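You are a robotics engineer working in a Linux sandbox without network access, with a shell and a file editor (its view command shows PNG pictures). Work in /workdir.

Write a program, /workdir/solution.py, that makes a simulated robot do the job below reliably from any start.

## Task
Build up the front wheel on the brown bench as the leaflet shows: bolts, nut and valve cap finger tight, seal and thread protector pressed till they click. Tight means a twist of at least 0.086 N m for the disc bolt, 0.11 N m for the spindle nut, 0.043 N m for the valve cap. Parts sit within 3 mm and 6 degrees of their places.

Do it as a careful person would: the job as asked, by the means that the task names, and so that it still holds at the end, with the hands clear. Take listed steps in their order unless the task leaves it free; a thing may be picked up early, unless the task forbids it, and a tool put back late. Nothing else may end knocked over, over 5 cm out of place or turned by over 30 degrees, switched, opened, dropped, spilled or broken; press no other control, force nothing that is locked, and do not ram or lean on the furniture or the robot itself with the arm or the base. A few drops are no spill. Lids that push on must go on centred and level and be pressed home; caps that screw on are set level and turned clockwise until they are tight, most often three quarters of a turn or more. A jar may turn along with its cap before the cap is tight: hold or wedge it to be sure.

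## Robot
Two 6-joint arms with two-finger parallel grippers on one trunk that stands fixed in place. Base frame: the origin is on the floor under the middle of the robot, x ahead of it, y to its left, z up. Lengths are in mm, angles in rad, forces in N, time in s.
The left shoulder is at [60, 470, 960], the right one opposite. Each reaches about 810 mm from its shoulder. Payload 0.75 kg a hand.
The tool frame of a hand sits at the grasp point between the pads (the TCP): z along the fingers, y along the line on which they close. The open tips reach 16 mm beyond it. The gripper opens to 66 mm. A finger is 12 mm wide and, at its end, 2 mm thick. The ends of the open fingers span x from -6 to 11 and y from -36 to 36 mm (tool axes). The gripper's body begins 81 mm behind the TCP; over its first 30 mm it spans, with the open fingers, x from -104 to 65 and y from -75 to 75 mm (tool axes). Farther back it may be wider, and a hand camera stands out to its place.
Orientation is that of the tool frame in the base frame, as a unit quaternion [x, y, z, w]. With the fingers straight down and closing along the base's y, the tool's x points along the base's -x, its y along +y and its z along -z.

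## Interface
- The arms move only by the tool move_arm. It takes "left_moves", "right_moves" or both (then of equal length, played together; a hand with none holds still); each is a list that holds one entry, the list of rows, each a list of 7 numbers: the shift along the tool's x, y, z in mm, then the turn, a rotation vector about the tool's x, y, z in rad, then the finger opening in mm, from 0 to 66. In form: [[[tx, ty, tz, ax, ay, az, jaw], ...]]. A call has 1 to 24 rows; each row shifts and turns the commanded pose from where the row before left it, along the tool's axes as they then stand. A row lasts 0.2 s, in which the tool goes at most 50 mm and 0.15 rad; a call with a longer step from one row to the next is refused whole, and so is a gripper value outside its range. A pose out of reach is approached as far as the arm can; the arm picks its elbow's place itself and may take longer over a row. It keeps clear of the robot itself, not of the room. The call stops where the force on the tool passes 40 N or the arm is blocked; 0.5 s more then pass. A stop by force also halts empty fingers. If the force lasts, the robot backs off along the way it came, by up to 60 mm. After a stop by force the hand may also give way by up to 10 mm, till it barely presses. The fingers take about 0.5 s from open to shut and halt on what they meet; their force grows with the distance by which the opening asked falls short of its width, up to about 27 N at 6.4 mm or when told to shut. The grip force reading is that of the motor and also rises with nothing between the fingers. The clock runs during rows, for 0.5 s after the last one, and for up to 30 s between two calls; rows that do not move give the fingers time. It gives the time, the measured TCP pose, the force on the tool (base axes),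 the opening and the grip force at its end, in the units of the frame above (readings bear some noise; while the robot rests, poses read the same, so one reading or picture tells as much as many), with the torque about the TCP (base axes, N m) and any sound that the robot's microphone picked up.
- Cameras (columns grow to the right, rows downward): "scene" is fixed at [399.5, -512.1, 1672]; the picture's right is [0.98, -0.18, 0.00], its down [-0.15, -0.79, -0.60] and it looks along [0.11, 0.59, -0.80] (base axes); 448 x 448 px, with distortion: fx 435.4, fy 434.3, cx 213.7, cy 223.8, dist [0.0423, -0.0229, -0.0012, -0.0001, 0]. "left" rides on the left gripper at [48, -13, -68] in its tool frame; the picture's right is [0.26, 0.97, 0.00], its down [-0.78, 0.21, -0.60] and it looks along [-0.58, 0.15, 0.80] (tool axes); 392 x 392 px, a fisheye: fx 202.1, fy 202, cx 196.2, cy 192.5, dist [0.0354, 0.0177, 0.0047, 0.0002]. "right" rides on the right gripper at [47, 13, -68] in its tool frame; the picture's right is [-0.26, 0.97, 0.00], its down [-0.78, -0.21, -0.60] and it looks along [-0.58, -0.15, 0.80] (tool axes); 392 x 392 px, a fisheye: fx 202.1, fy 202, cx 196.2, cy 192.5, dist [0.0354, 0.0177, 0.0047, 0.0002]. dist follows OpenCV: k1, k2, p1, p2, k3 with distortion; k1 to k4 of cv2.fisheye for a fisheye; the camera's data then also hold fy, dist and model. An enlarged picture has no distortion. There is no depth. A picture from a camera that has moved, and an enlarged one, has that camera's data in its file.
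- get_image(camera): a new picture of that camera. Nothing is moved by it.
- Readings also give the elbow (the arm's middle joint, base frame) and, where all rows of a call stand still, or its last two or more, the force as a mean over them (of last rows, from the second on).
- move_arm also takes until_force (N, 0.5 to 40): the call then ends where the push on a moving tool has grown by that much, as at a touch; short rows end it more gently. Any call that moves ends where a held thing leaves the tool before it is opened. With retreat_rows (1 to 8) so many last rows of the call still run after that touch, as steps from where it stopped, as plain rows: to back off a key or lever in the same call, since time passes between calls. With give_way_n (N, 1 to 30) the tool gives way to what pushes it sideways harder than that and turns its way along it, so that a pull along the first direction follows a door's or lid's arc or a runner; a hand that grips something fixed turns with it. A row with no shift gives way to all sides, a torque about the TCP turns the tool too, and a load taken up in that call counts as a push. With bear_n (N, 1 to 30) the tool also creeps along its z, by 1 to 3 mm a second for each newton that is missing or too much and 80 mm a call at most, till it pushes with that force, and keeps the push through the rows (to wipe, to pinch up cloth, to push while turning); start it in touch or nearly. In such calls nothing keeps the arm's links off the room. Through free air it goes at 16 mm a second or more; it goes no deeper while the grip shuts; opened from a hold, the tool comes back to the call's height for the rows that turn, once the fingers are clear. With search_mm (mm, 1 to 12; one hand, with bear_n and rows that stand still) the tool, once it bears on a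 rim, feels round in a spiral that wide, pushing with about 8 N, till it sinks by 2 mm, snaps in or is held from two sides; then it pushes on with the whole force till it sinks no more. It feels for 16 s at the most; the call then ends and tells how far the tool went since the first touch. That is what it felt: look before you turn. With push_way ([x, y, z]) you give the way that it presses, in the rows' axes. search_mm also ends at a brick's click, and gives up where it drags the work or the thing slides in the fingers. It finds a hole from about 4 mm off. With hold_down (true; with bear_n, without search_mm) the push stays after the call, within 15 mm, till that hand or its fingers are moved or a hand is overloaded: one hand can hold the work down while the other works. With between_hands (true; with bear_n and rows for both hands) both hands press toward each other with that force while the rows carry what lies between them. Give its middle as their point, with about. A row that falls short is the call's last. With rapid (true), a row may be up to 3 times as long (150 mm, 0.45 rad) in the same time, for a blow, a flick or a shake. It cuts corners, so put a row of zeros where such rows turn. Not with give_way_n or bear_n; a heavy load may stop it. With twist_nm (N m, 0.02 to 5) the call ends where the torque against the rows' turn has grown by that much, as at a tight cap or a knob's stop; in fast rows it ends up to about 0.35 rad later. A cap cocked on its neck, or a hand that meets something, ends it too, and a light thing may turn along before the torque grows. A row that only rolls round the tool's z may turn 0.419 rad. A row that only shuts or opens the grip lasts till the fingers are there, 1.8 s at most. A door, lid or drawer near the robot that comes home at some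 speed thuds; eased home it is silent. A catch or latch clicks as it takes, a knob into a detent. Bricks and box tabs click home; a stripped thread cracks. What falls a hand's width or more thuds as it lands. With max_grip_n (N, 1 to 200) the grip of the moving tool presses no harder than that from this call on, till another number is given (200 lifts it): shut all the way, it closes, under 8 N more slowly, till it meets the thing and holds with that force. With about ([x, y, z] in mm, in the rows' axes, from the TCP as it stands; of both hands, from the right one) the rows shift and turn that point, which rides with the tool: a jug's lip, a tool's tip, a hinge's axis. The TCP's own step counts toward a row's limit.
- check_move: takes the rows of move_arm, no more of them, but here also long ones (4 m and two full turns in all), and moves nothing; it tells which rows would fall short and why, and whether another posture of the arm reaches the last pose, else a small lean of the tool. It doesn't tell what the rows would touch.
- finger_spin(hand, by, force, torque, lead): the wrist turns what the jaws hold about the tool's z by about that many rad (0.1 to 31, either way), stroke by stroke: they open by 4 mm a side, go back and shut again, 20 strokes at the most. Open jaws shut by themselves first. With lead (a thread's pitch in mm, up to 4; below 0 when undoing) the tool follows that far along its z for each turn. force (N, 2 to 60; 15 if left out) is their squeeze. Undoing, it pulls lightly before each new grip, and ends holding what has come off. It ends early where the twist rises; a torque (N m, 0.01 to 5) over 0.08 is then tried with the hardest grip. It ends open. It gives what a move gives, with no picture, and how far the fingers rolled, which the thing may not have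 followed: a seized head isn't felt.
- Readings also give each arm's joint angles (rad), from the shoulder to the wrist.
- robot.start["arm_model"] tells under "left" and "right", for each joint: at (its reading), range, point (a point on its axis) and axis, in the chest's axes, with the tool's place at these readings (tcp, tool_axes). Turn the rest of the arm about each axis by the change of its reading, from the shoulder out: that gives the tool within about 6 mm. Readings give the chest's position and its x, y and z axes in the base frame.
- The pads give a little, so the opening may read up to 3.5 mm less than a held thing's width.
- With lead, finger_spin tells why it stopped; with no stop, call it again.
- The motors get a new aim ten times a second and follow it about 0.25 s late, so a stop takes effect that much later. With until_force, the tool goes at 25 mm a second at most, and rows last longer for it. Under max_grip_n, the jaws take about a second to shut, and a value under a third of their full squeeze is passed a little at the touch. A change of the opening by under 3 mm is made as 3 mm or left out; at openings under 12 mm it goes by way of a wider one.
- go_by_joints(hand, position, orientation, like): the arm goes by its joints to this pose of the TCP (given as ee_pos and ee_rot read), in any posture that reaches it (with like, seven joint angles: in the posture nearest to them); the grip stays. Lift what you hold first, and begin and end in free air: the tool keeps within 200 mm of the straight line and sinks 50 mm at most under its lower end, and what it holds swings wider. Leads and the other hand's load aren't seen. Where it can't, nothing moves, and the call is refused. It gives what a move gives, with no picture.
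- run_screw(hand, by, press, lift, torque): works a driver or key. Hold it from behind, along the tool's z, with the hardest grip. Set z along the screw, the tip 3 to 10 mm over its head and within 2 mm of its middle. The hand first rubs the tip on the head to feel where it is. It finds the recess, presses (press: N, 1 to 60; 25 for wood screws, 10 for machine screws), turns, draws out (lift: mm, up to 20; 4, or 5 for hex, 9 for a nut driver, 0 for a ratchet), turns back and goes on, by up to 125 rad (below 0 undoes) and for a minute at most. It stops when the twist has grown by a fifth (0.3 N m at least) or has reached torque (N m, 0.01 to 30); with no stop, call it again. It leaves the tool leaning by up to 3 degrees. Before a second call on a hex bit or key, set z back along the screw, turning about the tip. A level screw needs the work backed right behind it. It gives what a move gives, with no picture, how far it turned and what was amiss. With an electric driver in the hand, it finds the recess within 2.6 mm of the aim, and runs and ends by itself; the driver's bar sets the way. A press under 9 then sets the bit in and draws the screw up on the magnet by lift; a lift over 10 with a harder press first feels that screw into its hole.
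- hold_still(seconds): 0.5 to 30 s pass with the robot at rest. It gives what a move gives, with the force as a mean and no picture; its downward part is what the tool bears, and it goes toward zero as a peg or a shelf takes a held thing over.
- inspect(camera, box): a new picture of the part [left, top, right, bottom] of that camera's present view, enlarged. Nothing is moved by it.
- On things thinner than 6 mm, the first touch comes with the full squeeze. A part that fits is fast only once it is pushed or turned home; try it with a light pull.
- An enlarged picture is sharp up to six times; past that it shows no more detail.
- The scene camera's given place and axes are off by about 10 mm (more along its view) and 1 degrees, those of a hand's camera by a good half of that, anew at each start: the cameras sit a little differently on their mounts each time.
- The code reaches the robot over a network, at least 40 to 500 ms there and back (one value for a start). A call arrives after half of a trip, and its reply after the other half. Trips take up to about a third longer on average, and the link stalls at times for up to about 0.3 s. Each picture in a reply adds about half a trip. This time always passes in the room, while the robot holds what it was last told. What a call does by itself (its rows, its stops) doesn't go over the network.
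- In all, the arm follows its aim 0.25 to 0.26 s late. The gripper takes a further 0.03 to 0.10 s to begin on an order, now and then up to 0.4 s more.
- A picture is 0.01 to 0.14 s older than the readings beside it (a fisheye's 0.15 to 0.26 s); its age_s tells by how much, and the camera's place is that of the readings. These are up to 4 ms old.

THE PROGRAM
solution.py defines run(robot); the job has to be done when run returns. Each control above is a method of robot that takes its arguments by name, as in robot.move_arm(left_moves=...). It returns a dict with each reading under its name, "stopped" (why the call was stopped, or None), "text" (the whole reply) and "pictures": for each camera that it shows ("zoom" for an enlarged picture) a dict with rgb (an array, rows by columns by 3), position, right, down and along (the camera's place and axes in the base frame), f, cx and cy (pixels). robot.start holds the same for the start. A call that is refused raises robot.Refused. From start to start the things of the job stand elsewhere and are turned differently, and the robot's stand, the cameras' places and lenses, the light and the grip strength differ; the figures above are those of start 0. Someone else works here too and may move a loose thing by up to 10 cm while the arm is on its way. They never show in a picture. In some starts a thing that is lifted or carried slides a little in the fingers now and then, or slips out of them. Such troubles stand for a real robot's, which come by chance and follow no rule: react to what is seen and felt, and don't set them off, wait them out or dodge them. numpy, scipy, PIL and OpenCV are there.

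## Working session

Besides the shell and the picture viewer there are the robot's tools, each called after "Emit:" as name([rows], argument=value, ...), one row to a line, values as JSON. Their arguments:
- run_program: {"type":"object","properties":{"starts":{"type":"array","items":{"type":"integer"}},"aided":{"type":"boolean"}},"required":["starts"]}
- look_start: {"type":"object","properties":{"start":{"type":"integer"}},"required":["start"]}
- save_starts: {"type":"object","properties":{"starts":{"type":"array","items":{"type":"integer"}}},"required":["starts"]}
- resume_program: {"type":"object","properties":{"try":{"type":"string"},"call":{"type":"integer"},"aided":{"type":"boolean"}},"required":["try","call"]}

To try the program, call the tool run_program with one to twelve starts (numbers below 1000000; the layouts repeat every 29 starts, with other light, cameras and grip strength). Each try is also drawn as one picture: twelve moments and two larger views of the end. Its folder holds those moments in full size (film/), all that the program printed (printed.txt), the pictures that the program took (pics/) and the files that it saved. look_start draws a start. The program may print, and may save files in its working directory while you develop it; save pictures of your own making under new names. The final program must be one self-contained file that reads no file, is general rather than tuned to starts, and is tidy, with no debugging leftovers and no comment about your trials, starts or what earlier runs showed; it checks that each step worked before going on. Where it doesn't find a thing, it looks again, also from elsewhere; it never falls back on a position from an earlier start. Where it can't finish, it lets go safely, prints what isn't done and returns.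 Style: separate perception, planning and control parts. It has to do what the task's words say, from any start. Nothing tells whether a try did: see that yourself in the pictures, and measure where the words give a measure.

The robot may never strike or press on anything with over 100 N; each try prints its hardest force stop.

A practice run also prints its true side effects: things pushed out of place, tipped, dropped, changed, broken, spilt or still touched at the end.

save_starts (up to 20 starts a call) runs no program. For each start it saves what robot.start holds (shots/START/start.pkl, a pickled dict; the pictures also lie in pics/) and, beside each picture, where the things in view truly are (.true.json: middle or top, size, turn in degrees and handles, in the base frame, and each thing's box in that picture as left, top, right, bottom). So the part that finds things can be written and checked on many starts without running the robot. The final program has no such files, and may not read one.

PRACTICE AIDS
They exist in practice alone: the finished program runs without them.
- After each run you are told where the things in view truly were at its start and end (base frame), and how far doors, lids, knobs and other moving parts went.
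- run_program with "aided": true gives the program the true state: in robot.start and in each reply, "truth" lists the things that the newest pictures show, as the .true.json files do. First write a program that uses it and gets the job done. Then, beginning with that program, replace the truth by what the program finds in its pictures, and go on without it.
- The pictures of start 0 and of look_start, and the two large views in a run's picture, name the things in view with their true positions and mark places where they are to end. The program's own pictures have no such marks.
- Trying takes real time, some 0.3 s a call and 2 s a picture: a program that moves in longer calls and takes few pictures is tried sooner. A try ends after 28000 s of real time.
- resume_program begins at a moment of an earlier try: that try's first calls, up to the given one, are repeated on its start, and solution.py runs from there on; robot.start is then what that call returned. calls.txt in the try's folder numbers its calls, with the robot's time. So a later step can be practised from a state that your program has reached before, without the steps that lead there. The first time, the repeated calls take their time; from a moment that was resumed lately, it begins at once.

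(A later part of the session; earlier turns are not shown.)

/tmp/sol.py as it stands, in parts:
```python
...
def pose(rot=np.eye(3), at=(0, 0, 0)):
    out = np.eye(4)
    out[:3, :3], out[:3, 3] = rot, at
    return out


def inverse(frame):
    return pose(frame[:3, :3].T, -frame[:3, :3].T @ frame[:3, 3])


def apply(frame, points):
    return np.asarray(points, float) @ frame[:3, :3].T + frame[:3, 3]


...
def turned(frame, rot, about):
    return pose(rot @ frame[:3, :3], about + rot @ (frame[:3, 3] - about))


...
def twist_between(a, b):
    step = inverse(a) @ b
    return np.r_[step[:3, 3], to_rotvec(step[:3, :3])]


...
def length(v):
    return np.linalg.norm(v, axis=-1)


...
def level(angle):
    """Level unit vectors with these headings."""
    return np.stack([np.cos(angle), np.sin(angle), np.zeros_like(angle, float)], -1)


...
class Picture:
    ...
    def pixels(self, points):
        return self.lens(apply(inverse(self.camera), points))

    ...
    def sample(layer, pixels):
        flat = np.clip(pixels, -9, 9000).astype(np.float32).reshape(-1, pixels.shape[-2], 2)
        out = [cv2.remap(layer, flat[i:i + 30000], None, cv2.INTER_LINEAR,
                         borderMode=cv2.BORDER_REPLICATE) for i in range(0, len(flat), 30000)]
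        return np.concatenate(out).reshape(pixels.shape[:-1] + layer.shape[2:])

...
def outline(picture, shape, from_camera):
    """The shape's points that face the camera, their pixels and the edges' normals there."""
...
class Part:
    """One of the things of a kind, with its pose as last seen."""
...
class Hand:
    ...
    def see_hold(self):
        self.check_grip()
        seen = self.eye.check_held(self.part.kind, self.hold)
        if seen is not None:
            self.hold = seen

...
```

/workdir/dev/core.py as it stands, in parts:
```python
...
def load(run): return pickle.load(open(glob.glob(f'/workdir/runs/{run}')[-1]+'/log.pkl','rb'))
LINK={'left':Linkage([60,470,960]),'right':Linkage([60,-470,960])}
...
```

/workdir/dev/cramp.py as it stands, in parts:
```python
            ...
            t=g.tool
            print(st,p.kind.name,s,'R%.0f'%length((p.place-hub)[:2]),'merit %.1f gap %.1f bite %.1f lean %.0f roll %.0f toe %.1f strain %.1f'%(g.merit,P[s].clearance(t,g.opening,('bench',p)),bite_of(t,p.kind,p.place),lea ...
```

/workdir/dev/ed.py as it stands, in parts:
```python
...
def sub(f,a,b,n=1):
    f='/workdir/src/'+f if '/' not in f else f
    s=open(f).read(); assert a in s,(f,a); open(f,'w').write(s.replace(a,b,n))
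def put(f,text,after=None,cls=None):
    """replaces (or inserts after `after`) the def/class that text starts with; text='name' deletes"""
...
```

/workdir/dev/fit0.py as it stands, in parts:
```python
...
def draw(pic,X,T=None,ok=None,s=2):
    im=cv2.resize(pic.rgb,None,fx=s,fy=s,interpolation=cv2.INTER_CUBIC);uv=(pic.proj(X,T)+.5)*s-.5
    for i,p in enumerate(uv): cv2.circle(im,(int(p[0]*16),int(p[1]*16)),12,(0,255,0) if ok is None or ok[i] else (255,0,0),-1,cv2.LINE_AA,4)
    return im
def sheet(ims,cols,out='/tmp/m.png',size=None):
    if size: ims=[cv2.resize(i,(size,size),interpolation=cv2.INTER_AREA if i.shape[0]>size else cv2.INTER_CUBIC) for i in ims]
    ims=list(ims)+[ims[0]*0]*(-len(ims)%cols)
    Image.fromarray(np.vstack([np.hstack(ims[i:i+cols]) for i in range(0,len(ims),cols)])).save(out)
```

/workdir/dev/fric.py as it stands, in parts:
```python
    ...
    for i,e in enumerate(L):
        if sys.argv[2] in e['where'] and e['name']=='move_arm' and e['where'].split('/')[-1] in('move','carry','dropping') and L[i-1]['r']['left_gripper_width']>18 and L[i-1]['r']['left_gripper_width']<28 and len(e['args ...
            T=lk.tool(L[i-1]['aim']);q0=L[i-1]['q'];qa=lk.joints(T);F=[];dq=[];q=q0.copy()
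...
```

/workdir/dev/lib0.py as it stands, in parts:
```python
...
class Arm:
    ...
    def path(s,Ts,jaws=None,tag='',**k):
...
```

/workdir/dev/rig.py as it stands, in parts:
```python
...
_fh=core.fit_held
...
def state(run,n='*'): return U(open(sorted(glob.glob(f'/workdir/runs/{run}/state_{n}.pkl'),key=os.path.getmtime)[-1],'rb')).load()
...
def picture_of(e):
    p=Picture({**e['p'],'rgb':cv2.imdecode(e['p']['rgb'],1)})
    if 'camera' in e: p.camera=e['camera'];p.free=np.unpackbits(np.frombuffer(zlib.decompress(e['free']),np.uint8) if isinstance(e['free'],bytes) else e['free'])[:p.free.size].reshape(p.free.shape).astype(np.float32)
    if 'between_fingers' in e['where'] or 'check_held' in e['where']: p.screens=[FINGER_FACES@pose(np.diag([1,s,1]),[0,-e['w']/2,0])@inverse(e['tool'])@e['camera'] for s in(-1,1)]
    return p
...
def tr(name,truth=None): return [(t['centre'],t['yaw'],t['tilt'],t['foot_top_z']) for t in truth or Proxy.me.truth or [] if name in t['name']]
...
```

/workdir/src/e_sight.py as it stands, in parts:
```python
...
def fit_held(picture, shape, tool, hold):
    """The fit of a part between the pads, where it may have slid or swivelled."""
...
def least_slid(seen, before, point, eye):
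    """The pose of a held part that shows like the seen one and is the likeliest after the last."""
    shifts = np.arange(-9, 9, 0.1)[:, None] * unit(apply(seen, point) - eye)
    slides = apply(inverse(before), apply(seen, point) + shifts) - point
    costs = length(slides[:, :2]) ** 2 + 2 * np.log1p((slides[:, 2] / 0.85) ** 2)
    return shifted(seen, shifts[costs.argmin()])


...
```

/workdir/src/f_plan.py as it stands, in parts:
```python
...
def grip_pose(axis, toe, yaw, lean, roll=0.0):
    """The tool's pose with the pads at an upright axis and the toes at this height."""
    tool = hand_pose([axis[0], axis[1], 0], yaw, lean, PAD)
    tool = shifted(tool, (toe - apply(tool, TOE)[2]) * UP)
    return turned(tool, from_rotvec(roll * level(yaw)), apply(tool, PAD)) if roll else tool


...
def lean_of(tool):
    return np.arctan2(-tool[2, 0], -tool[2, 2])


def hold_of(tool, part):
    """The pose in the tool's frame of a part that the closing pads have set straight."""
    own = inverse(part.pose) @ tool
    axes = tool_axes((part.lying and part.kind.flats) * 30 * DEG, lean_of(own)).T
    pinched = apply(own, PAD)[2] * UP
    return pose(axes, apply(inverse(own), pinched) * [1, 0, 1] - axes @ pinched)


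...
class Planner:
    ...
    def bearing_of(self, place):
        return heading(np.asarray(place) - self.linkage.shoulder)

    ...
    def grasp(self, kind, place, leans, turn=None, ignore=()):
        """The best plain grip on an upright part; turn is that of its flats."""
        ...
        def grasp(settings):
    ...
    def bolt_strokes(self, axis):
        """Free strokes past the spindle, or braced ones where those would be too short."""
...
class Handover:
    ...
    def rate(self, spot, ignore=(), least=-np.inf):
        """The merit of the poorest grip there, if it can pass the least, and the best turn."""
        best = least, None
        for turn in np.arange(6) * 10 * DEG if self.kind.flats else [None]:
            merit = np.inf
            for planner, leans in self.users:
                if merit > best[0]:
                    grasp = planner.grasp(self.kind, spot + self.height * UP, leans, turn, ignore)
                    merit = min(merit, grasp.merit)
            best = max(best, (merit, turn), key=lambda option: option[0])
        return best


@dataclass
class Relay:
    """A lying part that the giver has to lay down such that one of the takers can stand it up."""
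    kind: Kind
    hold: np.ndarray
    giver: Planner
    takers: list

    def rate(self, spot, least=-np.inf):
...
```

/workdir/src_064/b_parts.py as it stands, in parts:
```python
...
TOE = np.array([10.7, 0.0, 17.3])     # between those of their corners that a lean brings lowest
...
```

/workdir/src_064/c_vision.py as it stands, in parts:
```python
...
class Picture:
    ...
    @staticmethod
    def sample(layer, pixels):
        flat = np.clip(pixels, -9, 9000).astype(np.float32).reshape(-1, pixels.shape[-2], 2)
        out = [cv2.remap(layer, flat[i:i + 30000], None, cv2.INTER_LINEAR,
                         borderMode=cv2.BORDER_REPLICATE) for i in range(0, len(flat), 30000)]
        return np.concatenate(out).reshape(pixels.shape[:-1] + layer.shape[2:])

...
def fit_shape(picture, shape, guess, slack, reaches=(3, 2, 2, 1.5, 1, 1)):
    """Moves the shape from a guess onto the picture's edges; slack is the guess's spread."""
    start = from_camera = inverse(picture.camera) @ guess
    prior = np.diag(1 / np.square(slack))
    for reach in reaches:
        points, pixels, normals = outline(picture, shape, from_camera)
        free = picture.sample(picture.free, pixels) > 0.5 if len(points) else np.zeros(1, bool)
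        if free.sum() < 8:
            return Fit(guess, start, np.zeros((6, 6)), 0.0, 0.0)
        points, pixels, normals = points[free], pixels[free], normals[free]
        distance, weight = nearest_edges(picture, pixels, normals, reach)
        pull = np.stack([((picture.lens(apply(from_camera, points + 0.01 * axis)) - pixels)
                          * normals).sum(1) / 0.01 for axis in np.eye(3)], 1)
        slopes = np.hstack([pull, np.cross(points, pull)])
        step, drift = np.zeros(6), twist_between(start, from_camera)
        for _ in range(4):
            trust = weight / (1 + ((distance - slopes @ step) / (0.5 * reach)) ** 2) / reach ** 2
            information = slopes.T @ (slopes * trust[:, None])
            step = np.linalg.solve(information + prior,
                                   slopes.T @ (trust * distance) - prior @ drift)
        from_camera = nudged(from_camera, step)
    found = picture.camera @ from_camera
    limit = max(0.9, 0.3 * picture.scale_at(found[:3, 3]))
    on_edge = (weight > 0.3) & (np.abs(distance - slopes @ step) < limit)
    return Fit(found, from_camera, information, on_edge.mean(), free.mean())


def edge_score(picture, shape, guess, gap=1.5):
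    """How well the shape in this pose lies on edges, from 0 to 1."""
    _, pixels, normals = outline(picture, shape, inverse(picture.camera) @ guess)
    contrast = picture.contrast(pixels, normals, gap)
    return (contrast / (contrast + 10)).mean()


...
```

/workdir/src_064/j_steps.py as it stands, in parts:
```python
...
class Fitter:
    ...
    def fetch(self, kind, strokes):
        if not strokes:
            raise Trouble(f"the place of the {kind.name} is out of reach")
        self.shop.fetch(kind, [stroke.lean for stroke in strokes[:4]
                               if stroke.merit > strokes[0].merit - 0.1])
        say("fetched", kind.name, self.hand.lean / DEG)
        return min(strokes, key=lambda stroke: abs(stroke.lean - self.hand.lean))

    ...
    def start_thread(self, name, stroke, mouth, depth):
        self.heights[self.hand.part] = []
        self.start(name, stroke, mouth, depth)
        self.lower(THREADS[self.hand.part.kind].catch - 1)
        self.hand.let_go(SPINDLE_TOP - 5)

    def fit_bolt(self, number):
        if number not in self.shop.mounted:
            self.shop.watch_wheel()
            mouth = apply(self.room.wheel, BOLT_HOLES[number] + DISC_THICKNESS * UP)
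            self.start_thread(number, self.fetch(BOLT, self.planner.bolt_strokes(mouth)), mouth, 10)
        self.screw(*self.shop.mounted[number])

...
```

```bash
cd /workdir/dev; cat ed.py; python3 - <<'EOF'
from ed import *
sub('c_vision','''    _, pixels, normals = outline(picture, shape, inverse(picture.camera) @ guess)
    contrast = picture.contrast(pixels, normals, gap)
    return (contrast / (contrast + 10)).mean()''','''    _, pixels, normals = outline(picture, shape, inverse(picture.camera) @ guess)
    contrast = picture.contrast(pixels, normals, gap)
    return (contrast / (contrast + 10)).sum() / max(len(contrast), 12)''')
sub('c_vision','''    def sample(layer, pixels):
''','''    def sample(layer, pixels):
        if not pixels.size:
            return np.zeros(pixels.shape[:-1] + layer.shape[2:])
''')
sub('c_vision','''        free = picture.sample(picture.free, pixels) > 0.5 if len(points) else np.zeros(1, bool)
''','''        free = picture.sample(picture.free, pixels) > 0.5
''')
EOF
python3 - <<'EOF'
from rig import *
ims=[]
for run,n in(('064_start87',839),('064_start97',796),('062_start32',810),('062_start32',824),('062_start39',841),('062_start39',856)):
    L=load(run);shop=state(run)
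    e=[e for e in L if e['kind']=='pic' and e['n']==n][-1]
    p=picture_of(e);wheel=shop.room.wheel
    p.screens.append(SPINDLE_FACES@inverse(wheel)@p.camera)
    shape=BOLT.shape+BOLT.underside
    tool,hold=e['tool'],e.get('hold')
    if hold is None:
        hold=hold_of(grip_pose([0,0],BOLT.toe,0,lean_of(tool)),Part(BOLT,pose()))
    f=core._fh(p,shape,tool,hold) if hasattr(core,'_fh') else fit_held(p,shape,tool,hold)
    P=least_slid(f.pose,tool@hold,BOLT.height/2*UP,p.camera[:3,3])
    print(run,n,f.support,f.in_view,twist_between(hold,inverse(tool)@P)/[1,1,1,DEG,DEG,DEG],len(outline(p,shape,f.from_camera)[0]))
    ims.append(draw(p,[(shape,f.pose)],s=1))
sheet(ims,3,size=400)
EOF
```

```text
import re
def sub(f,a,b,n=1):
    f='/workdir/src/'+f if '/' not in f else f
    s=open(f).read(); assert a in s,(f,a); open(f,'w').write(s.replace(a,b,n))
def put(f,text,after=None,cls=None):
    """replaces (or inserts after `after`) the def/class that text starts with; text='name' deletes"""
    f='/workdir/src/'+f;s=open(f).read();text=text.strip('\n')
    m=re.match(r'( *)(?:def|class) (\w+)',text);name=m.group(2) if m else text
    o=s.index('class '+cls) if cls else 0
    def span(name):
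        m=re.compile(r'^( *)(?:def|class) '+name+r'\b',re.M).search(s,o)
        if not m: return None
        e=re.compile(r'\n+(?= {0,%d}[^ \n)])|\n*\Z'%len(m.group(1))).search(s,m.end());return m.start(),e.start(),e.end()
    sp=span(name)
    if not m: s=s[:sp[0]].rstrip('\n')+s[sp[1]:]
    elif sp: s=s[:sp[0]]+text+s[sp[1]:]
    else: sp=span(after);s=s[:sp[1]]+('\n\n' if m.group(1) else '\n\n\n')+text+s[sp[1]:]
    open(f,'w').write(s)Traceback (most recent call last):
  File "<stdin>", line 2, in <module>
  File "/workdir/dev/ed.py", line 4, in sub
    s=open(f).read(); assert a in s,(f,a); open(f,'w').write(s.replace(a,b,n))
      ~~~~^^^
FileNotFoundError: [Errno 2] No such file or directory: '/workdir/src/c_vision'
Traceback (most recent call last):
  File "<stdin>", line 12, in <module>
  File "/workdir/src/e_sight.py", line 124, in fit_held
    slid.sort(key=lambda guess: -edge_score(picture, shape, guess))
    ~~~~~~~~~^^^^^^^^^^^^^^^^^^^^^^^^^^^^^^^^^^^^^^^^^^^^^^^^^^^^^^
  File "/workdir/src/e_sight.py", line 124, in <lambda>
    slid.sort(key=lambda guess: -edge_score(picture, shape, guess))
                                 ~~~~~~~~~~^^^^^^^^^^^^^^^^^^^^^^^
  File "/workdir/src/c_vision.py", line 260, in edge_score
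    contrast = picture.contrast(pixels, normals, gap)
  File "/workdir/src/c_vision.py", line 78, in contrast
    step = (self.sample(self.tone, pixels + gap * normals)
            ~~~~~~~~~~~^^^^^^^^^^^^^^^^^^^^^^^^^^^^^^^^^^^
  File "/workdir/src/c_vision.py", line 71, in sample
    flat = np.clip(pixels, -9, 9000).astype(np.float32).reshape(-1, pixels.shape[-2], 2)
ValueError: cannot reshape array of size 0 into shape (0,2)
```

View /tmp/m.png

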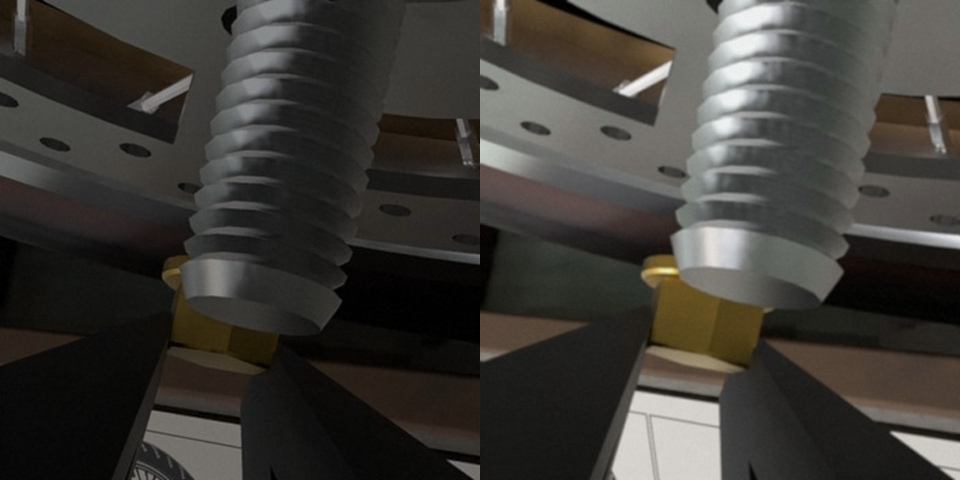

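```bash
cd /workdir/dev; python3 - <<'EOF'
from ed import *
sub('c_vision.py','''    _, pixels, normals = outline(picture, shape, inverse(picture.camera) @ guess)
    contrast = picture.contrast(pixels, normals, gap)
    return (contrast / (contrast + 10)).mean()''','''    _, pixels, normals = outline(picture, shape, inverse(picture.camera) @ guess)
    contrast = picture.contrast(pixels, normals, gap)
    return (contrast / (contrast + 10)).sum() / max(len(contrast), 12)''')
sub('c_vision.py','''    def sample(layer, pixels):
''','''    def sample(layer, pixels):
        if not pixels.size:
            return np.zeros(pixels.shape[:-1] + layer.shape[2:])
''')
sub('c_vision.py','''        free = picture.sample(picture.free, pixels) > 0.5 if len(points) else np.zeros(1, bool)
''','''        free = picture.sample(picture.free, pixels) > 0.5
''')
EOF
cat > held2.py <<'EOF'
from rig import *
import rig
ims=[]
for run,n in(('064_start87',839),('064_start97',796),('062_start32',810),('062_start32',824),('062_start39',841),('062_start39',856)):
    L=load(run);shop=state(run)
    e=[e for e in L if e['kind']=='pic' and e['n']==n][-1]
    p=picture_of(e);wheel=shop.room.wheel
    p.screens.append(SPINDLE_FACES@inverse(wheel)@p.camera)
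    shape=BOLT.shape+BOLT.underside
    tool,hold=e['tool'],e.get('hold')
    if hold is None:
        hold=hold_of(grip_pose([0,0],BOLT.toe,0,lean_of(tool)),Part(BOLT,pose()))
    f=rig._fh(p,shape,tool,hold)
    P=least_slid(f.pose,tool@hold,BOLT.height/2*UP,p.camera[:3,3])
    print(run,n,f.support,f.in_view,twist_between(hold,inverse(tool)@P)/[1,1,1,DEG,DEG,DEG],len(outline(p,shape,f.from_camera)[0]))
    ims.append(draw(p,[(shape,f.pose)],s=1))
sheet(ims,3,size=400)
EOF
python3 held2.py
```

```text
064_start87 839 0.6482142857142857 1.0 [-0.23  0.02 -0.34 -0.05  0.05 -0.08] 36
064_start97 796 0.5555555555555557 1.0 [ 0.03  0.1   0.16 -0.1   0.12 -0.08] 33
062_start32 810 0.8758095238095239 1.0 [ 0.33 -0.05  0.56  0.02  0.06 -0.08] 50
062_start32 824 0.3666666666666667 1.0 [-0.01  0.09 -0.08 -0.05 -0.05 -0.05] 18
062_start39 841 0.9791666666666666 1.0 [-0.16 -0.29 -0.49  0.33 -0.32 -0.41] 48
062_start39 856 0.9090909090909091 1.0 [ 0.13  0.07  0.36 -0.1   0.61  0.01] 44
```

View /tmp/m.png

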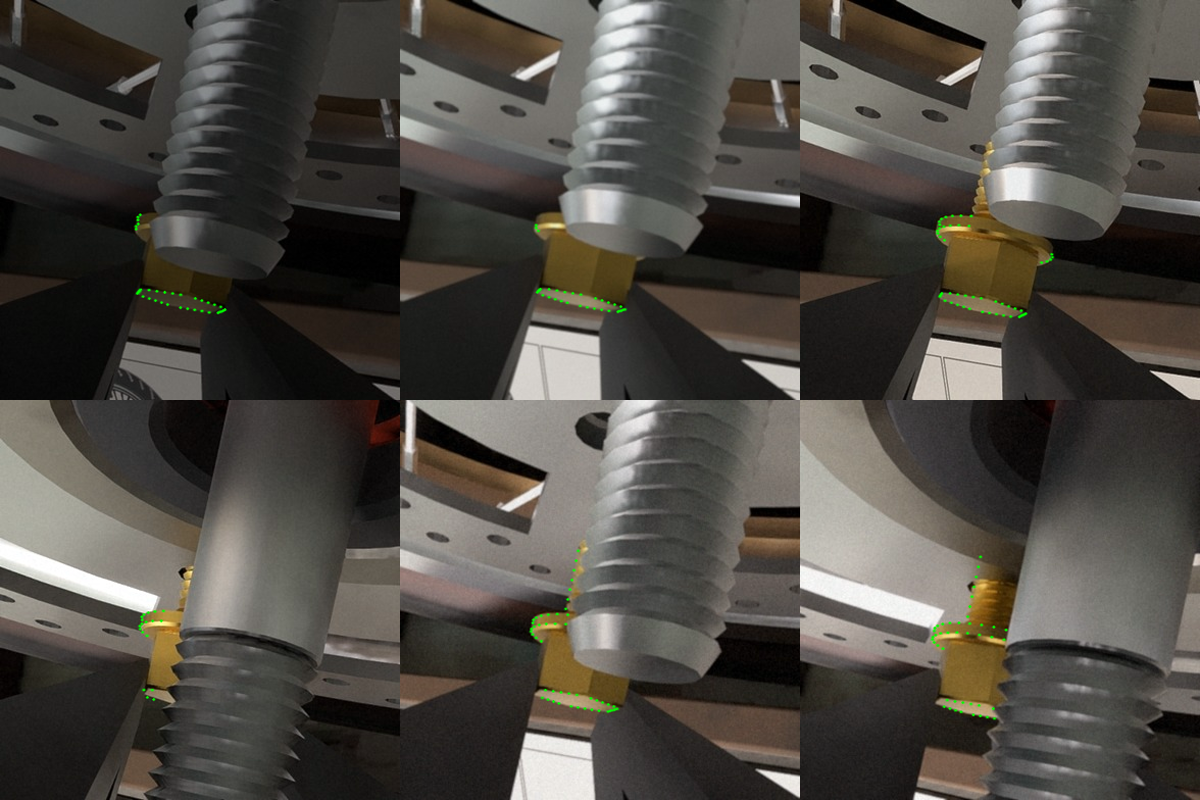

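```bash
cd /workdir/dev; python3 - <<'EOF'
from ed import *
sub('j_steps.py','''            self.start_thread(number, self.fetch(BOLT, self.planner.bolt_strokes(mouth)), mouth, 10)
''','''            stroke = self.fetch(BOLT, self.planner.bolt_strokes(mouth))
            self.hand.see_hold()    # over the hole the spindle may hide it
            self.start_thread(number, stroke, mouth, 10)
''')
sub('f_plan.py','''                    merit = min(merit, grasp.merit)
            best = max(best, (merit, turn), key=lambda option: option[0])
        return best

''','''                    merit = min(merit, grasp.merit)
            if merit > best[0] and self.forgives(spot, turn, ignore):
                best = merit, turn
        return best

    def forgives(self, spot, turn, ignore):
        """Whether the grips are still there if the part ends up a little farther off and turned."""
        turns = [None] if turn is None else [turn - 8 * DEG, turn + 8 * DEG]
        return all(planner.grasp(self.kind, spot + self.height * UP + 6 * level(planner.bearing_of(spot)),
                                 leans, turn, ignore).tool is not None
                   for (planner, leans), turn in product(self.users, turns))

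''')
EOF
cd ..; grep -n -B22 -A12 "levered" runs/064_start108/said.txt | cut -c1-170 | head -80
```

```text
239-[1148 1664s] grip 11.20 [-1.42 -0.04 -0.18]
240-[1149 1667s]   end 11.20 [ 0.59  0.42 -0.64] -134.14 [-20.2   6.3  -0.6]
241-[1153 1674s] height disc bolt 855.90 [  0.62  -0.29 854.84] -15.09 1.00 1.00 [(857.0, -74.0), (854.0, 7.0)]
242-[1155 1676s] grip 11.20 [ 0.3  -0.32  0.25]
243-[1156 1680s]   end 11.20 [-0.63 -0.9  -0.41] -134.14 [-22.8   6.6  -0.1]
244-[1158 1686s] grip 11.20 [-0.65 -0.41 -0.94]
245-[1159 1690s]   end 11.20 [-0.07 -0.38 -1.41] -134.37 [-9.4  2.5  0.8]
246-[1161 1695s] grip 11.20 [-1.05 -0.1  -0.72]
247-[1162 1699s]   end 11.20 [ 0.19 -0.21 -1.38] -134.50 [-21.1   5.6   0.3]
248-[1166 1706s] height disc bolt 854.59 [  0.56  -0.66 853.79] -16.48 1.00 1.00 [(856.0, -76.0), (854.0, 7.0)]
249-[1172 1712s] grip 11.20 [ 0.32 -0.49 -0.12]
250-[1173 1716s]   end 11.20 [-0.45 -0.9  -0.66] -134.23 [-23.8   6.2   0.3]
251-[1175 1721s] grip 11.20 [-0.45 -0.43  0.29]
252-[1176 1725s]   end 11.20 [-0.35 -0.67 -0.09] -134.37 [-23.7   6.8   0.3]
253-[1178 1731s] grip 11.20 [ 0.05 -0.42  0.21]
254-[1179 1735s]   end 11.20 [-0.25 -0.95 -0.15] -133.63 [-25.4   7.5   0. ]
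255-[1183 1741s] height disc bolt 853.58 [  0.69  -0.42 852.44] -13.72 1.00 1.00 [(854.0, -72.0), (854.0, 7.0)]
256-[1185 1744s] grip 11.20 [ 0.33 -0.44 -1.29]
257-[1186 1748s]   end 11.20 [-1.49 -1.69 -1.39] -134.74 [-24.7   6.5  -1.8]
258-[1188 1753s] grip 11.20 [ 1.12 -0.62 -1.1 ]
259-[1189 1757s] >> carry_out/fit_bolt/screw/turn stopped in row 16 (left hand): the held thing left the tool; the commanded pose  
260-[1190 1758s]   end 4.30 [ -7.62 -10.16  -1.47] -134.43 [-6.7  1.7 -2.8]
261:[1190 1758s] TROUBLE the disc bolt has levered the hand aside @turn<screw<fit_bolt
262-[1201 1774s] wheel [-0.04 -0.3   0.  ] 0.04 0.86
263-[1201 1774s] stroke 5.00 -14.44 -134.44 None
264-[1205 1781s] height disc bolt 853.49 [  0.52  -0.56 852.69] -23.52 1.00 1.00 [(854.0, -82.0), (854.0, 7.0)]
265-[1207 1783s] grip 11.50 [-0.14 -0.32 -1.39]
266-[1208 1787s]   end 11.50 [ 0.91  0.91 -0.71] -134.37 [-20.5   6.6  -3. ]
267-[1210 1793s] grip 11.50 [-0.62 -0.28 -0.4 ]
268-[1211 1797s]   end 11.50 [-1.45 -1.77  0.23] -134.63 [-24.9   7.2  -0.2]
269-[1213 1802s] grip 11.20 [-0.08 -0.4   0.1 ]
270-[1214 1807s] >> carry_out/fit_bolt/screw/turn stopped in row 16 (left hand): the held thing left the tool; the commanded pose  
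271-[1215 1808s]   end 3.20 [ -7.78 -10.09  -0.2 ] -130.84 [-12.7   4.3  -3.7]
272:[1215 1808s] TROUBLE the disc bolt has levered the hand aside @turn<screw<fit_bolt
273-[1226 1822s] wheel [-0.29 -0.53  0.  ] 0.00 0.86
274-[1226 1822s] stroke 5.00 -14.44 -134.44 None
275-[1230 1830s] height disc bolt 853.81 [  0.74  -0.51 852.76] -24.16 1.00 1.00 [(854.0, -83.0), (854.0, 8.0)]
276-[1232 1833s] cp 7
277-[1235 1839s] wheel [-0.03 -0.25  0.  ] 0.00 0.86
278-[1253 1865s] took disc bolt 12.20
279-[1257 1872s] hold disc bolt 12.20 [-2.15 -0.21 -0.85 -0.23  3.03 -3.66]
280-[1261 1878s] put disc bolt [-0.47  0.75 -0.46]
281-[1278 1904s] took disc bolt 10.80
282-[1279 1907s] fetched disc bolt 5.63
283-[1282 1912s] hold disc bolt 10.80 [ 0.01  0.02 -0.04  0.04 -0.26  0.25]
284-[1286 1917s] face -1.27
```

```bash
cd /workdir; grep -n -B14 -A8 "can't take a pose" runs/064_start111/said.txt | cut -c1-170; echo; sed -n '/cp 3/,/cp 4/p' runs/064_start104/said.txt | cut -c1-170; echo; sed -n '/cp 3/,/cp 4/p' runs/064_start109/said.txt | cut -c1-170
```

```text
572-[1855 3189s]   end 11.20 [ 0.55  0.03 -0.34] -80.69 [-24.1   4.2  -1.4]
573-[1859 3197s] grip 11.20 [0.47 0.09 0.29]
574-[1860 3201s]   end 11.20 [0.67 0.37 0.4 ] -80.78 [-19.4   3.7  -1.1]
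575-[1862 3207s] grip 11.20 [ 0.26 -0.01 -0.41]
576-[1863 3211s]   end 11.20 [ 0.58 -0.14 -0.32] -80.66 [-21.8   4.4  -1.8]
577-[1867 3218s] height disc bolt 854.27 [  1.5    1.08 852.71] -22.65 0.88 1.00 [(854.0, -83.0), (854.0, -106.0), (854.0, -36.0), (854.0, -42.0)]
578-[1869 3222s] cp 9
579-[1872 3227s] wheel [-0.14  0.45  0.  ] -0.06 0.87
580-[1886 3244s] took short collar 19.40
581-[1887 3247s] fetched short collar 22.90
582-[1890 3253s] hold short collar 19.40 [ 0.01 -0.29 -0.38  0.12 -0.24  0.  ]
583-[1901 3265s] try [ 0.  0. -0.] [ 1.03 -0.23 -2.99] 2.99
584-[1904 3267s] hold short collar 19.40 [ 2.11  0.34  0.26  0.36 -7.54  0.02]
585-[1904 3267s] in [  1.56  -0.04 -12.98] 12.98
586:[1904 3267s] TROUBLE the left arm can't take a pose that the step needs @follow<move<lower<slip_on
587-[1915 3280s] wheel [-0.06  0.39  0.  ] -0.10 0.84
588-[1918 3283s] height short collar 861.96 [ -0.55   0.45 862.86] -0.00 0.89 1.00 [(862.0, -46.0)]
589-[1919 3284s] cp 10
590-[1922 3286s] wheel [0.1  0.34 0.  ] -0.08 0.86
591-[1936 3304s] took washer 24.80
592-[1937 3307s] fetched washer 29.94
593-[1940 3313s] hold washer 24.80 [-0.59  0.02 -0.68  0.05 -0.24  0.  ]
594-[1947 3320s] try [ 0.  0. -0.] [ 0.08  0.69 -2.01] 2.01

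[427 476s] cp 3
[430 478s] wheel [-0.1 -0.2  0. ] 0.01 0.95
[445 498s] >> t_seal/bring/fetch/fetch/ferry/take/grip stopped in row 1 (right hand): the held thing left the tool; the commanded pose  
[446 499s] took dust seal 28.50
[456 510s] hold dust seal 28.50 [-0.29  0.05 -0.1  -0.03 -0.88 -1.23]
[460 515s] put dust seal [ 0.94  0.34 -0.09]
[481 543s] >> out/fit_seal/bring/fetch/fetch/take/grip stopped in row 1 (left hand): the held thing left the tool; the commanded pose i 
[482 543s] took dust seal 27.70
[483 546s] TROUBLE the dust seal isn't in the fingers @check_grip<take<fetch<fetch
[495 561s] wheel [-0.6   0.11  0.  ] 0.05 0.95
[531 598s] found again dust seal [ 416.5  -144.81  743.9 ] False
[535 606s] wheel [ 0.25 -0.19  0.  ] 0.01 0.95
[543 617s] TROUBLE the dust seal isn't where it was @see<take<fetch<fetch
[555 633s] wheel [-0.57  0.    0.  ] 0.02 0.97
[596 671s] found again dust seal [444.7  -97.21 743.9 ] False
[600 679s] wheel [-0.07 -0.2   0.  ] 0.03 0.95
[620 700s] >> out/fit_seal/bring/fetch/fetch/take/grip stopped in row 1 (left hand): the held thing left the tool; the commanded pose i 
[621 701s] >> it_seal/bring/fetch/fetch/take/grip/rest stopped (left hand): the held thing left the tool; the commanded pose is now the 
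[621 701s] took dust seal 30.00
[622 703s] >> arry_out/fit_seal/bring/fetch/fetch/take stopped in row 4 (left hand): the held thing left the tool; the commanded pose i 
[625 705s] TROUBLE the dust seal isn't in the fingers @check_grip<take<fetch<fetch
[637 721s] wheel [-0.4   0.28  0.  ] 0.01 0.96
[677 759s] found again dust seal [442.9  -96.61 743.9 ] False
[681 766s] wheel [-0.26 -0.26  0.  ] 0.04 0.95
[695 782s] >> out/fit_seal/bring/fetch/fetch/take/grip stopped in row 1 (left hand): the held thing left the tool; the commanded pose i 
[696 783s] took dust seal 29.60
[699 787s] fetched dust seal 39.62
[704 793s] hold dust seal 29.60 [-0.43 -0.25 -1.34 -0.31 -0.69  0.42]
[709 798s] try [ 0.  0. -0.] [ 0.37  0.13 -2.  ] 2.00
[712 802s] hold dust seal 34.60 [0.09 0.03 0.11 0.13 0.34 0.  ]
[712 802s] in [-0.78  0.02 -9.93] 9.93
[727 816s] height dust seal 862.77 [ -1.21   0.17 863.89] 0.00 0.84 1.00 [(864.0, -5.0)]
[735 826s] >> carry_out/fit_seal/click_home/tamp/twist None snap
[735 826s] tamp 12 [-0.16 -0.91 -3.41] 867.17 [-10.5   4.3  12.6]
[740 832s] height dust seal 862.02 [ -1.08   0.01 862.98] 0.00 0.83 1.00 [(862.0, -5.0)]
[741 834s] cp 4

[493 686s] cp 3
[496 689s] wheel [0.05 0.21 0.  ] 0.04 0.92
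[509 710s] >> t_seal/bring/fetch/fetch/ferry/take/grip stopped in row 1 (right hand): the held thing left the tool; the commanded pose  
[510 712s] took dust seal 30.40
[517 722s] hold dust seal 30.40 [ 0.2  -0.16  0.    0.17 -1.23  0.4 ]
[521 727s] put dust seal [0.84 0.61 0.07]
[547 763s] >> out/fit_seal/bring/fetch/fetch/take/grip stopped in row 1 (left hand): the held thing left the tool; the commanded pose i 
[548 764s] >> it_seal/bring/fetch/fetch/take/grip/rest stopped (left hand): the held thing left the tool; the commanded pose is now the 
[548 764s] took dust seal 25.30
[551 768s] TROUBLE the dust seal isn't in the fingers @check_grip<take<fetch<fetch
[563 785s] wheel [-0.21  0.38  0.  ] 0.06 0.91
[604 828s] found again dust seal [ 347.89 -106.33  743.9 ] False
[608 835s] wheel [0.21 0.22 0.  ] 0.06 0.92
[626 857s] >> out/fit_seal/bring/fetch/fetch/take/grip stopped in row 1 (left hand): the held thing left the tool; the commanded pose i 
[627 859s] >> it_seal/bring/fetch/fetch/take/grip/rest stopped (left hand): the held thing left the tool; the commanded pose is now the 
[627 859s] took dust seal 30.20
[628 862s] fetched dust seal 19.77
[631 868s] hold dust seal 30.20 [-1.28 -0.22 -0.7  -0.04 -0.17  0.08]
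[638 875s] try [ 0.  0. -0.] [ 0.5   0.25 -3.77] 3.77
[641 878s] hold dust seal 35.60 [ 0.39  0.11  0.15  0.02  0.35 -0.  ]
[641 878s] in [ -1.05   0.3  -12.38] 12.38
[650 888s] height dust seal 863.06 [ -1.35   0.52 865.29] 0.00 0.84 1.00 [(864.0, -86.0)]
[656 898s] >> carry_out/fit_seal/click_home/tamp/twist None snap
[656 898s] tamp 12 [-0.61 -0.26 -3.57] 867.29 [-7.5  4.8 15.3]
[661 904s] height dust seal 862.07 [ -1.22   0.57 864.12] 0.00 0.92 1.00 [(862.0, -86.0)]
[662 905s] cp 4
```

```bash
cd /workdir/dev; cat ../src/b_parts.py; grep -n "^SEAL\|^[A-Z]* = Kind" -A1 ../src/c_wshapes.py; python3 - <<'EOF'
from rig import *
import re
for r in sorted(glob.glob('/workdir/runs/06[234]_*')):
    run=os.path.basename(r)
    try: L=load(run)
    except Exception: continue
    for i,e in enumerate(L):
        if e['kind']=='move' and e['where'].endswith('take/grip') and 'seal' in e['where']:
            h=e['h'];prev=[x for x in L[:i] if x['kind']=='move'][-1];pic=[x for x in L[:i] if x['kind']=='pic'][-1]
            nxt=[x for x in L[i:i+8] if x['kind']=='move' and 'take' in x['where']]
            np_=[x for x in L[i:i+25] if x['kind']=='pic']
            t=prev['tool']
            print(run[2:].replace('start',''),e['n'],h[0],'lean %.0f'%(lean_of(t)/DEG),'toe %.1f'%apply(t,TOE)[2],'d %.0f'%length((t[:3,3]-LINK[h].shoulder)[:2]),[x['r'][h+'_gripper_width'] for x in nxt],[(q[0],q[2]) for q in tr('dust seal',pic['truth'])][:1],[(q[0],q[2]) for q in tr('dust seal',np_[0]['truth'])][:1] if np_ and np_[0]['truth'] else '')
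EOF
```

```text
# =====================================================================================
# The workplace and the kit (heights over the floor; all else is measured from the spindle)
# =====================================================================================

BENCH, BEARING_TOP, FLANGE, SPIGOT, SPINDLE_TOP = 740.0, 862.0, 865.0, 869.0, 910.0
BOLT_HOLES = np.array([(28, -28, 0), (28, 28, 0), (-28, -28, 0), (-28, 28, 0)], float)
VALVE = np.array([-171.4, -15.0, 877.2 - FLANGE])
DISC_THICKNESS = 3.5
DISC_TOP = FLANGE + DISC_THICKNESS

# Points of the hand, in the tool's frame.
TIP = np.array([3.0, 0.0, 16.2])      # between the middles of the fingertips
TOE = np.array([10.7, 0.0, 17.3])     # between those of their corners that a lean brings lowest
HEEL = np.array([-4.0, 0.0, 17.3])    # the same for a backward lean
PAD = np.array([4.4, 0.0, 11.0])      # where the axis of a held part passes
LENS = np.array([48.0, 0.0, -70.0])   # about where the camera is
SHOULDERS = {"left": (60, 470, 960), "right": (60, -470, 960)}
CAMERA_MOUNTS = {"left": pose(from_rotvec([-0.5434, -0.4183, 1.2642]), [48.3, -12.4, -70.2]),
                 "right": pose(from_rotvec([-0.4478, -0.5824, 1.7592]), [48.0, 12.6, -67.5])}


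41:TUBE = Kind("distance tube", ring(9.5, 60) + ring(6.8, 60) + wall(9.35, 0, 60) + ring(9.4, 0),
42-            19, 60, 46)
43:BEARING = Kind("ball bearing", ring(6.1, 12) + ring(9.5, 12) + ring(15.5, 12) + ring(17.8, 12),
44-               37, 12, 4, underside=ring(18.5, 0.7) + wall(18.5, 0.7, 11.5))
45:SEAL = Kind("dust seal", ring(17.4, 7.8) + ring(11.7, 7.8) + ring(18.3, 7.2) + ring(18.3, 1)
46-            + solid(18.3, 1, 7.2), 36.6, 7.8, 1.3, squeeze=29)
47:BOLT = Kind("disc bolt", hexagon(12, 24) + ring(8.3, 15.3) + solid(6.5, 15.3, 24),
48-            12, 24, 16.5, flats=True,
--
50:COLLAR = Kind("short collar", ring(10.1, 21.5) + ring(6.4, 21.5) + wall(10.5, 0, 21.5)
51-              + ring(10.5, 0), 21, 21.5, 10)
52:WASHER = Kind("washer", ring(13, 2.5) + ring(6.4, 2.5), 26, 2.5, -4)
53:NUT = Kind("spindle nut", hexagon(19, 10) + ring(6.2, 10), 19, 10, 1.8, flats=True,
54-           underside=hexagon(19, 0.2) + hexagon_ridges(19, 0, 10) + solid(9.4, 0.2, 10))
55:CAP = Kind("valve cap", ring(4, 15.2) + wall(6, 0, 13.2) + ring(6, 0), 12, 15.2, 4)
56:PROTECTOR = Kind("thread protector", ring(6, 16) + wall(9.6, 0, 12.9) + ring(9.6, 0), 19.2, 16, 4)
57:STEM = Kind("valve", ring(3, 15) + wall(3.8, 0, 14.2), 7.6, 15, 0)
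58-
2_30 508 r lean 10 toe 741.2 d 399 [31.2, 30.4] [([318.0, -162.0, 744.0], 0)] [([251.0, -83.0, 874.0], 1)]
2_30 534 l lean 10 toe 741.8 d 546 [30.4, 30.4] [([274.0, -32.0, 744.0], 0)] [([556.0, 182.0, 930.0], 0)]
2_31 459 l lean 25 toe 742.1 d 654 [30.8, 29.9, 29.9] [([325.0, -130.0, 744.0], 0)] [([609.0, 232.0, 923.0], 0)]
2_32 465 r lean 10 toe 741.3 d 422 [28.2, 28.2, 28.2] [([412.0, -244.0, 744.0], 0)] [([413.0, -243.0, 744.0], 0)]
2_32 533 r lean 10 toe 741.3 d 423 [28.5, 28.5, 28.5, 28.5] [([413.0, -243.0, 744.0], 0)] [([413.0, -243.0, 824.0], 0)]
2_32 570 l lean 35 toe 741.6 d 643 [28.5, 28.5, 28.5, 28.5] [([362.0, -100.0, 744.0], 0)] [([362.0, -99.0, 824.0], 1)]
2_37 657 r lean 10 toe 740.5 d 400 [30.7, 30.7] [([308.0, -161.0, 744.0], 0)] [([237.0, -48.0, 872.0], 1)]
2_37 687 l lean 5 toe 742.2 d 509 [29.7, 30.3] [([260.0, 2.0, 744.0], 0)] [([554.0, 233.0, 928.0], 1)]
2_39 458 r lean 10 toe 741.7 d 483 [30.8, 30.8] [([438.0, -167.0, 744.0], 0)] [([390.0, -32.0, 871.0], 0)]
2_39 488 l lean 45 toe 741.8 d 584 [30.8, 30.8] [([427.0, 11.0, 744.0], 0)] [([710.0, 182.0, 928.0], 0)]
2_40 570 l lean 35 toe 741.2 d 680 [30.2, 30.4] [([353.0, -149.0, 744.0], 0)] [([605.0, 182.0, 925.0], 1)]
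2_44 518 r lean 10 toe 741.5 d 449 [28.5, 28.5, 28.5, 28.5] [([387.0, -166.0, 744.0], 0)] [([388.0, -167.0, 827.0], 0)]
2_44 556 l lean 30 toe 741.5 d 648 [31.0, 30.2, 30.2] [([359.0, -105.0, 744.0], 0)] [([655.0, 231.0, 932.0], 0)]
2_45 724 l lean 35 toe 741.3 d 698 [30.7, 30.7] [([365.0, -162.0, 744.0], 0)] [([657.0, 183.0, 928.0], 1)]
2_46 528 r lean 10 toe 741.6 d 509 [28.8, 28.8, 28.4, 28.4] [([449.0, -144.0, 744.0], 0)] [([448.0, -144.0, 825.0], 0)]
2_46 574 l lean 40 toe 742.2 d 709 [28.4, 28.4, 28.4, 28.4] [([416.0, -139.0, 744.0], 0)] [([415.0, -141.0, 828.0], 1)]
2_50 494 l lean 5 toe 742.0 d 565 [30.0, 30.7] [([277.0, -44.0, 744.0], 0)] [([555.0, 283.0, 926.0], 0)]
2_54 478 l lean 20 toe 741.3 d 609 [30.7, 30.7] [([274.0, -103.0, 744.0], 0)] [([555.0, 234.0, 928.0], 0)]
2_55 478 r lean 10 toe 741.2 d 430 [30.7, 30.4] [([342.0, -148.0, 744.0], 0)] [([259.0, -172.0, 871.0], 1)]
2_55 504 l lean 20 toe 741.8 d 637 [31.7, 30.4, 30.4] [([291.0, -121.0, 744.0], 0)] [([555.0, 233.0, 927.0], 1)]
4_104 445 r lean 10 toe 741.4 d 509 [28.5, 28.5, 28.5, 28.5] [([449.0, -144.0, 744.0], 0)] [([449.0, -144.0, 826.0], 0)]
4_104 481 l lean 40 toe 740.6 d 708 [27.7, 27.7, 27.7] [([414.0, -139.0, 744.0], 0)] [([413.0, -139.0, 744.0], 0)]
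4_104 620 l lean 40 toe 740.5 d 682 [30.8, 30.0, 28.5, 28.5, 28.5] [([442.0, -91.0, 744.0], 0)] [([440.0, -90.0, 744.0], 0)]
4_104 695 l lean 40 toe 741.8 d 681 [30.8, 29.6, 29.6, 29.6] [([440.0, -90.0, 744.0], 0)] [([438.0, -91.0, 825.0], 0)]
4_106 470 l lean 15 toe 741.3 d 607 [31.2, 30.4, 30.0] [([322.0, -76.0, 744.0], 0)] [([605.0, 283.0, 922.0], 1)]
4_108 464 l lean 5 toe 741.4 d 563 [29.5, 30.6, 30.6] [([277.0, -44.0, 744.0], 0)] [([556.0, 283.0, 931.0], 0)]
4_109 509 r lean 10 toe 741.9 d 494 [30.9, 30.4, 30.4] [([407.0, -123.0, 744.0], 0)] [([315.0, -149.0, 873.0], 1)]
4_109 547 l lean 20 toe 741.6 d 644 [31.2, 25.3, 28.6, 28.6] [([350.0, -106.0, 744.0], 0)] [([349.0, -107.0, 744.0], 0)]
4_109 626 l lean 20 toe 741.2 d 645 [31.4, 30.2, 30.2] [([349.0, -107.0, 744.0], 0)] [([556.0, 233.0, 922.0], 1)]
4_111 460 l lean 40 toe 741.7 d 700 [30.2, 29.9, 29.9] [([397.0, -146.0, 744.0], 0)] [([655.0, 233.0, 928.0], 0)]
4_115 522 l lean 30 toe 740.4 d 670 [31.2, 31.1, 30.4] [([437.0, -90.0, 744.0], 0)] [([655.0, 233.0, 924.0], 0)]
4_87 500 r lean 20 toe 741.2 d 515 [31.8, 29.8, 30.5] [([467.0, -157.0, 744.0], 0)] [([377.0, 11.0, 870.0], 1)]
4_87 530 l lean 45 toe 742.1 d 538 [31.2, 27.2, 30.2] [([412.0, 58.0, 744.0], 0)] [([706.0, 182.0, 928.0], 0)]
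4_90 540 r lean 10 toe 741.0 d 423 [31.3, 29.6, 29.9] [([412.0, -244.0, 744.0], 0)] [([323.0, -142.0, 871.0], 1)]
4_90 574 l lean 35 toe 741.2 d 641 [30.7, 29.6, 29.6, 29.6] [([361.0, -99.0, 744.0], 0)] [([362.0, -100.0, 823.0], 0)]
4_93 475 r lean 10 toe 741.4 d 511 [29.9, 29.9] [([405.0, -87.0, 744.0], 0)] [([265.0, -156.0, 872.0], 0)]
4_93 501 l lean 20 toe 742.1 d 626 [30.6, 30.6, 30.6] [([293.0, -108.0, 744.0], 0)] [([555.0, 235.0, 926.0], 0)]
4_96 501 l lean 10 toe 741.1 d 531 [30.5, 30.5] [([312.0, -1.0, 744.0], 0)] [([604.0, 332.0, 924.0], 1)]
4_97 504 r lean 10 toe 741.4 d 483 [30.7, 30.7] [([438.0, -167.0, 744.0], 0)] [([390.0, -31.0, 873.0], 0)]
4_97 536 l lean 45 toe 742.1 d 584 [30.7, 30.7] [([427.0, 9.0, 744.0], 0)] [([706.0, 182.0, 928.0], 1)]
4_99 551 l lean 35 toe 741.1 d 681 [30.4, 30.4, 30.4] [([313.0, -165.0, 744.0], 0)] [([608.0, 183.0, 925.0], 1)]
```

```bash
cd /workdir/dev; python3 - <<'EOF'
from ed import *
sub('f_plan.py','''            if merit > best[0] and self.forgives(spot, turn, ignore):
                best = merit, turn
        return best
''','''            if merit > best[0] and not self.forgives(spot + self.height * UP, turn, ignore):
                merit -= 20
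            best = max(best, (merit, turn), key=lambda option: option[0])
        return best
''')
put('f_plan.py','''    def forgives(self, place, turn, ignore):
        """Whether the grips are still there if the part ends up a little farther off and turned."""
        turns = [None] if turn is None else [turn - 8 * DEG, turn + 8 * DEG]
        return all(planner.grasp(self.kind, place + 6 * level(planner.bearing_of(place)), leans, turn,
                                 ignore).tool is not None
                   for (planner, leans), turn in product(self.users, turns))
''')
EOF
cat mock.py; cat main.py
```

```text
# whole program against a perfect arm and eye
from rig import *
import types
out=[]
def _say(*a,loud=False):
    if a[0] in('TROUBLE','relay'): out.append('['+' '.join(str(round(x,1) if isinstance(x,float) else x) for x in a)+']')
core.say=_say
class A(Arm):
    def __init__(s,side,cal,pl):
        s.side,s.calibration,s.planner,s.linkage=side,cal,pl,pl.linkage;s.jaw,s.load,s.weight,s.sounds,s.lag,s.width=66,(),0.,[],np.zeros(6),66
        s.joints=s.linkage.joints(hand_pose(s.linkage.shoulder+[290,0,40],0,.17));s.force=s.torque=np.zeros(3);s.rest()
    def aim_for(s,q,point=None): return s.linkage.tool(q)
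    def send(s,aims,**o):
        s.aim=aims[-1];s.joints=s.linkage.joints(s.aim);s.sounds.append('snap')
        p=s.hand.part;s.width=max(s.jaw,(p.kind.width if not p.kind.squeeze else 31) if p else 25 if s.jaw==0 else 0)
    def travel(s,tool,step=35.):
        path=s.planner.route(s.goal,tool,max(s.jaw,s.width),s.load,step)
        g=min(s.planner.clearance(t,s.width,('bench','hub','valve',*[k for k in s.planner.room.posts if not isinstance(k,str)],'disc')) for t in path)
        if g<5: out.append(f'<gap {g:.0f}>')
        s.follow(path)
    def command(s,aim): s.aim=aim;s.joints=s.linkage.joints(aim);return True
    def wait(s,t=0): pass
class E:
    def look(s,*a): pass
    def check_part(s,part,*a,**k): return True
    def find_parts(s,*a): return []
    def check_held(s,k,hold): return hold
    def check_height(s,part,low,high): part.pose=pose(at=[*part.place[:2],SEATS[part.kind]]);return True
    def check_disc(s,g,r): return g[0]
    def find_disc_on_hub(s,w): return w@pose(at=3.5*UP)
_take,_put,_lay=Hand.take,Hand.put,Hand.lay
def take(s,p,l=None): _take(s,p,l);out.append(f'{s.arm.side[0].upper()}{s.lean/DEG:.0f}')
Hand.take=take;Hand.put=lambda s,*a:(_put(s,*a),out.append('>'));Hand.lay=lambda s,*a:(_lay(s,*a),out.append('_'))
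Workshop.watch_wheel=lambda s:s.use(s.left);Fitter.screw=lambda s,p,st:s.arm.rise(920)
LIE={10:(467,-252,4),16:(461,-211,-44),17:(416,-213,-142),25:(351,-120,27)}
def make(st):
    room,hub,parts=true_room(st);w=Workshop.__new__(Workshop);w.room=room;room.posts={};room.note_wheel(room.wheel);w.parts=parts;w.lost=set();w.mounted={}
    w.calibration=Calibration(LINK);w.hands=[]
    for s in LINK: a=A(s,w.calibration,Planner(LINK[s],room));a.hand=Hand(a,E());w.hands.append(a.hand)
    w.left,w.right=w.hands
    t=[t for n,t in things(st) if t['name'].endswith('brake disc')][0];w.disc=pose(rot_z(wrap(t['yaw']*DEG,np.pi/2)),[*t['centre'][:2],DISC_REST])
    if st in LIE:
        x,y,yaw=LIE[st];min(parts,key=lambda p:length(p.place[:2]-(x,y))).pose=lying_pose(BOLT,(x,y),(yaw-90)*DEG)
    w.note_parts();return w
if __name__=='__main__':
  for st in map(int,sys.argv[1:]):
    w=make(st);out.clear();t0=time.process_time()
    for n,f in leaflet(w)[2:]:
        out.append(' '+n.split()[-1][:3]+':')
        try: f()
        except Trouble as e: out.append('!!'+str(e));break
    print(st,''.join(out),round(time.process_time()-t0),flush=True)
import sys; sys.path.insert(0,'/workdir/dev')
from rig import *
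DROPS={87:[330],104:[250]}
def rig_drop(shop,step,drops):
    carry=step.carry;arm=step.arm
    def dropping(grip,tool):
        if not drops or length((tool[:3,3]-shop.room.hub)[:2])>70: return carry(grip,tool)
        r=drops.pop(0);R=disc_route(shop.room.hub,grip,arm.goal,tool,14)
        k=next((i for i,T in enumerate(R) if (T@inverse(grip))[2,3]>922 and length(((T@inverse(grip))[:3,3]-shop.room.hub)[:2])<r),len(R)-3)
        step.check_grip();s=arm.follow(R[:k]);w=arm.width;arm.jaw=36;arm.follow(R[k:k+2]);arm.wait(1);arm.grip(0);say('DROP',r,w,s and s[:30],loud=True);step.check_grip()
    step.carry=dropping
@guarded
def run(robot):
    shop=Workshop(robot);S=leaflet(shop)
    rig_drop(shop,S[5][1].__self__,list(DROPS.get(start_no(),[])))
    for i,(n,f) in enumerate(S):
        t=carry_out(shop,f)
        if t: raise t
        checkpoint(shop,i)
    shop.clear_hands();[h.park() for h in shop.hands];print('ALL DONE')
```

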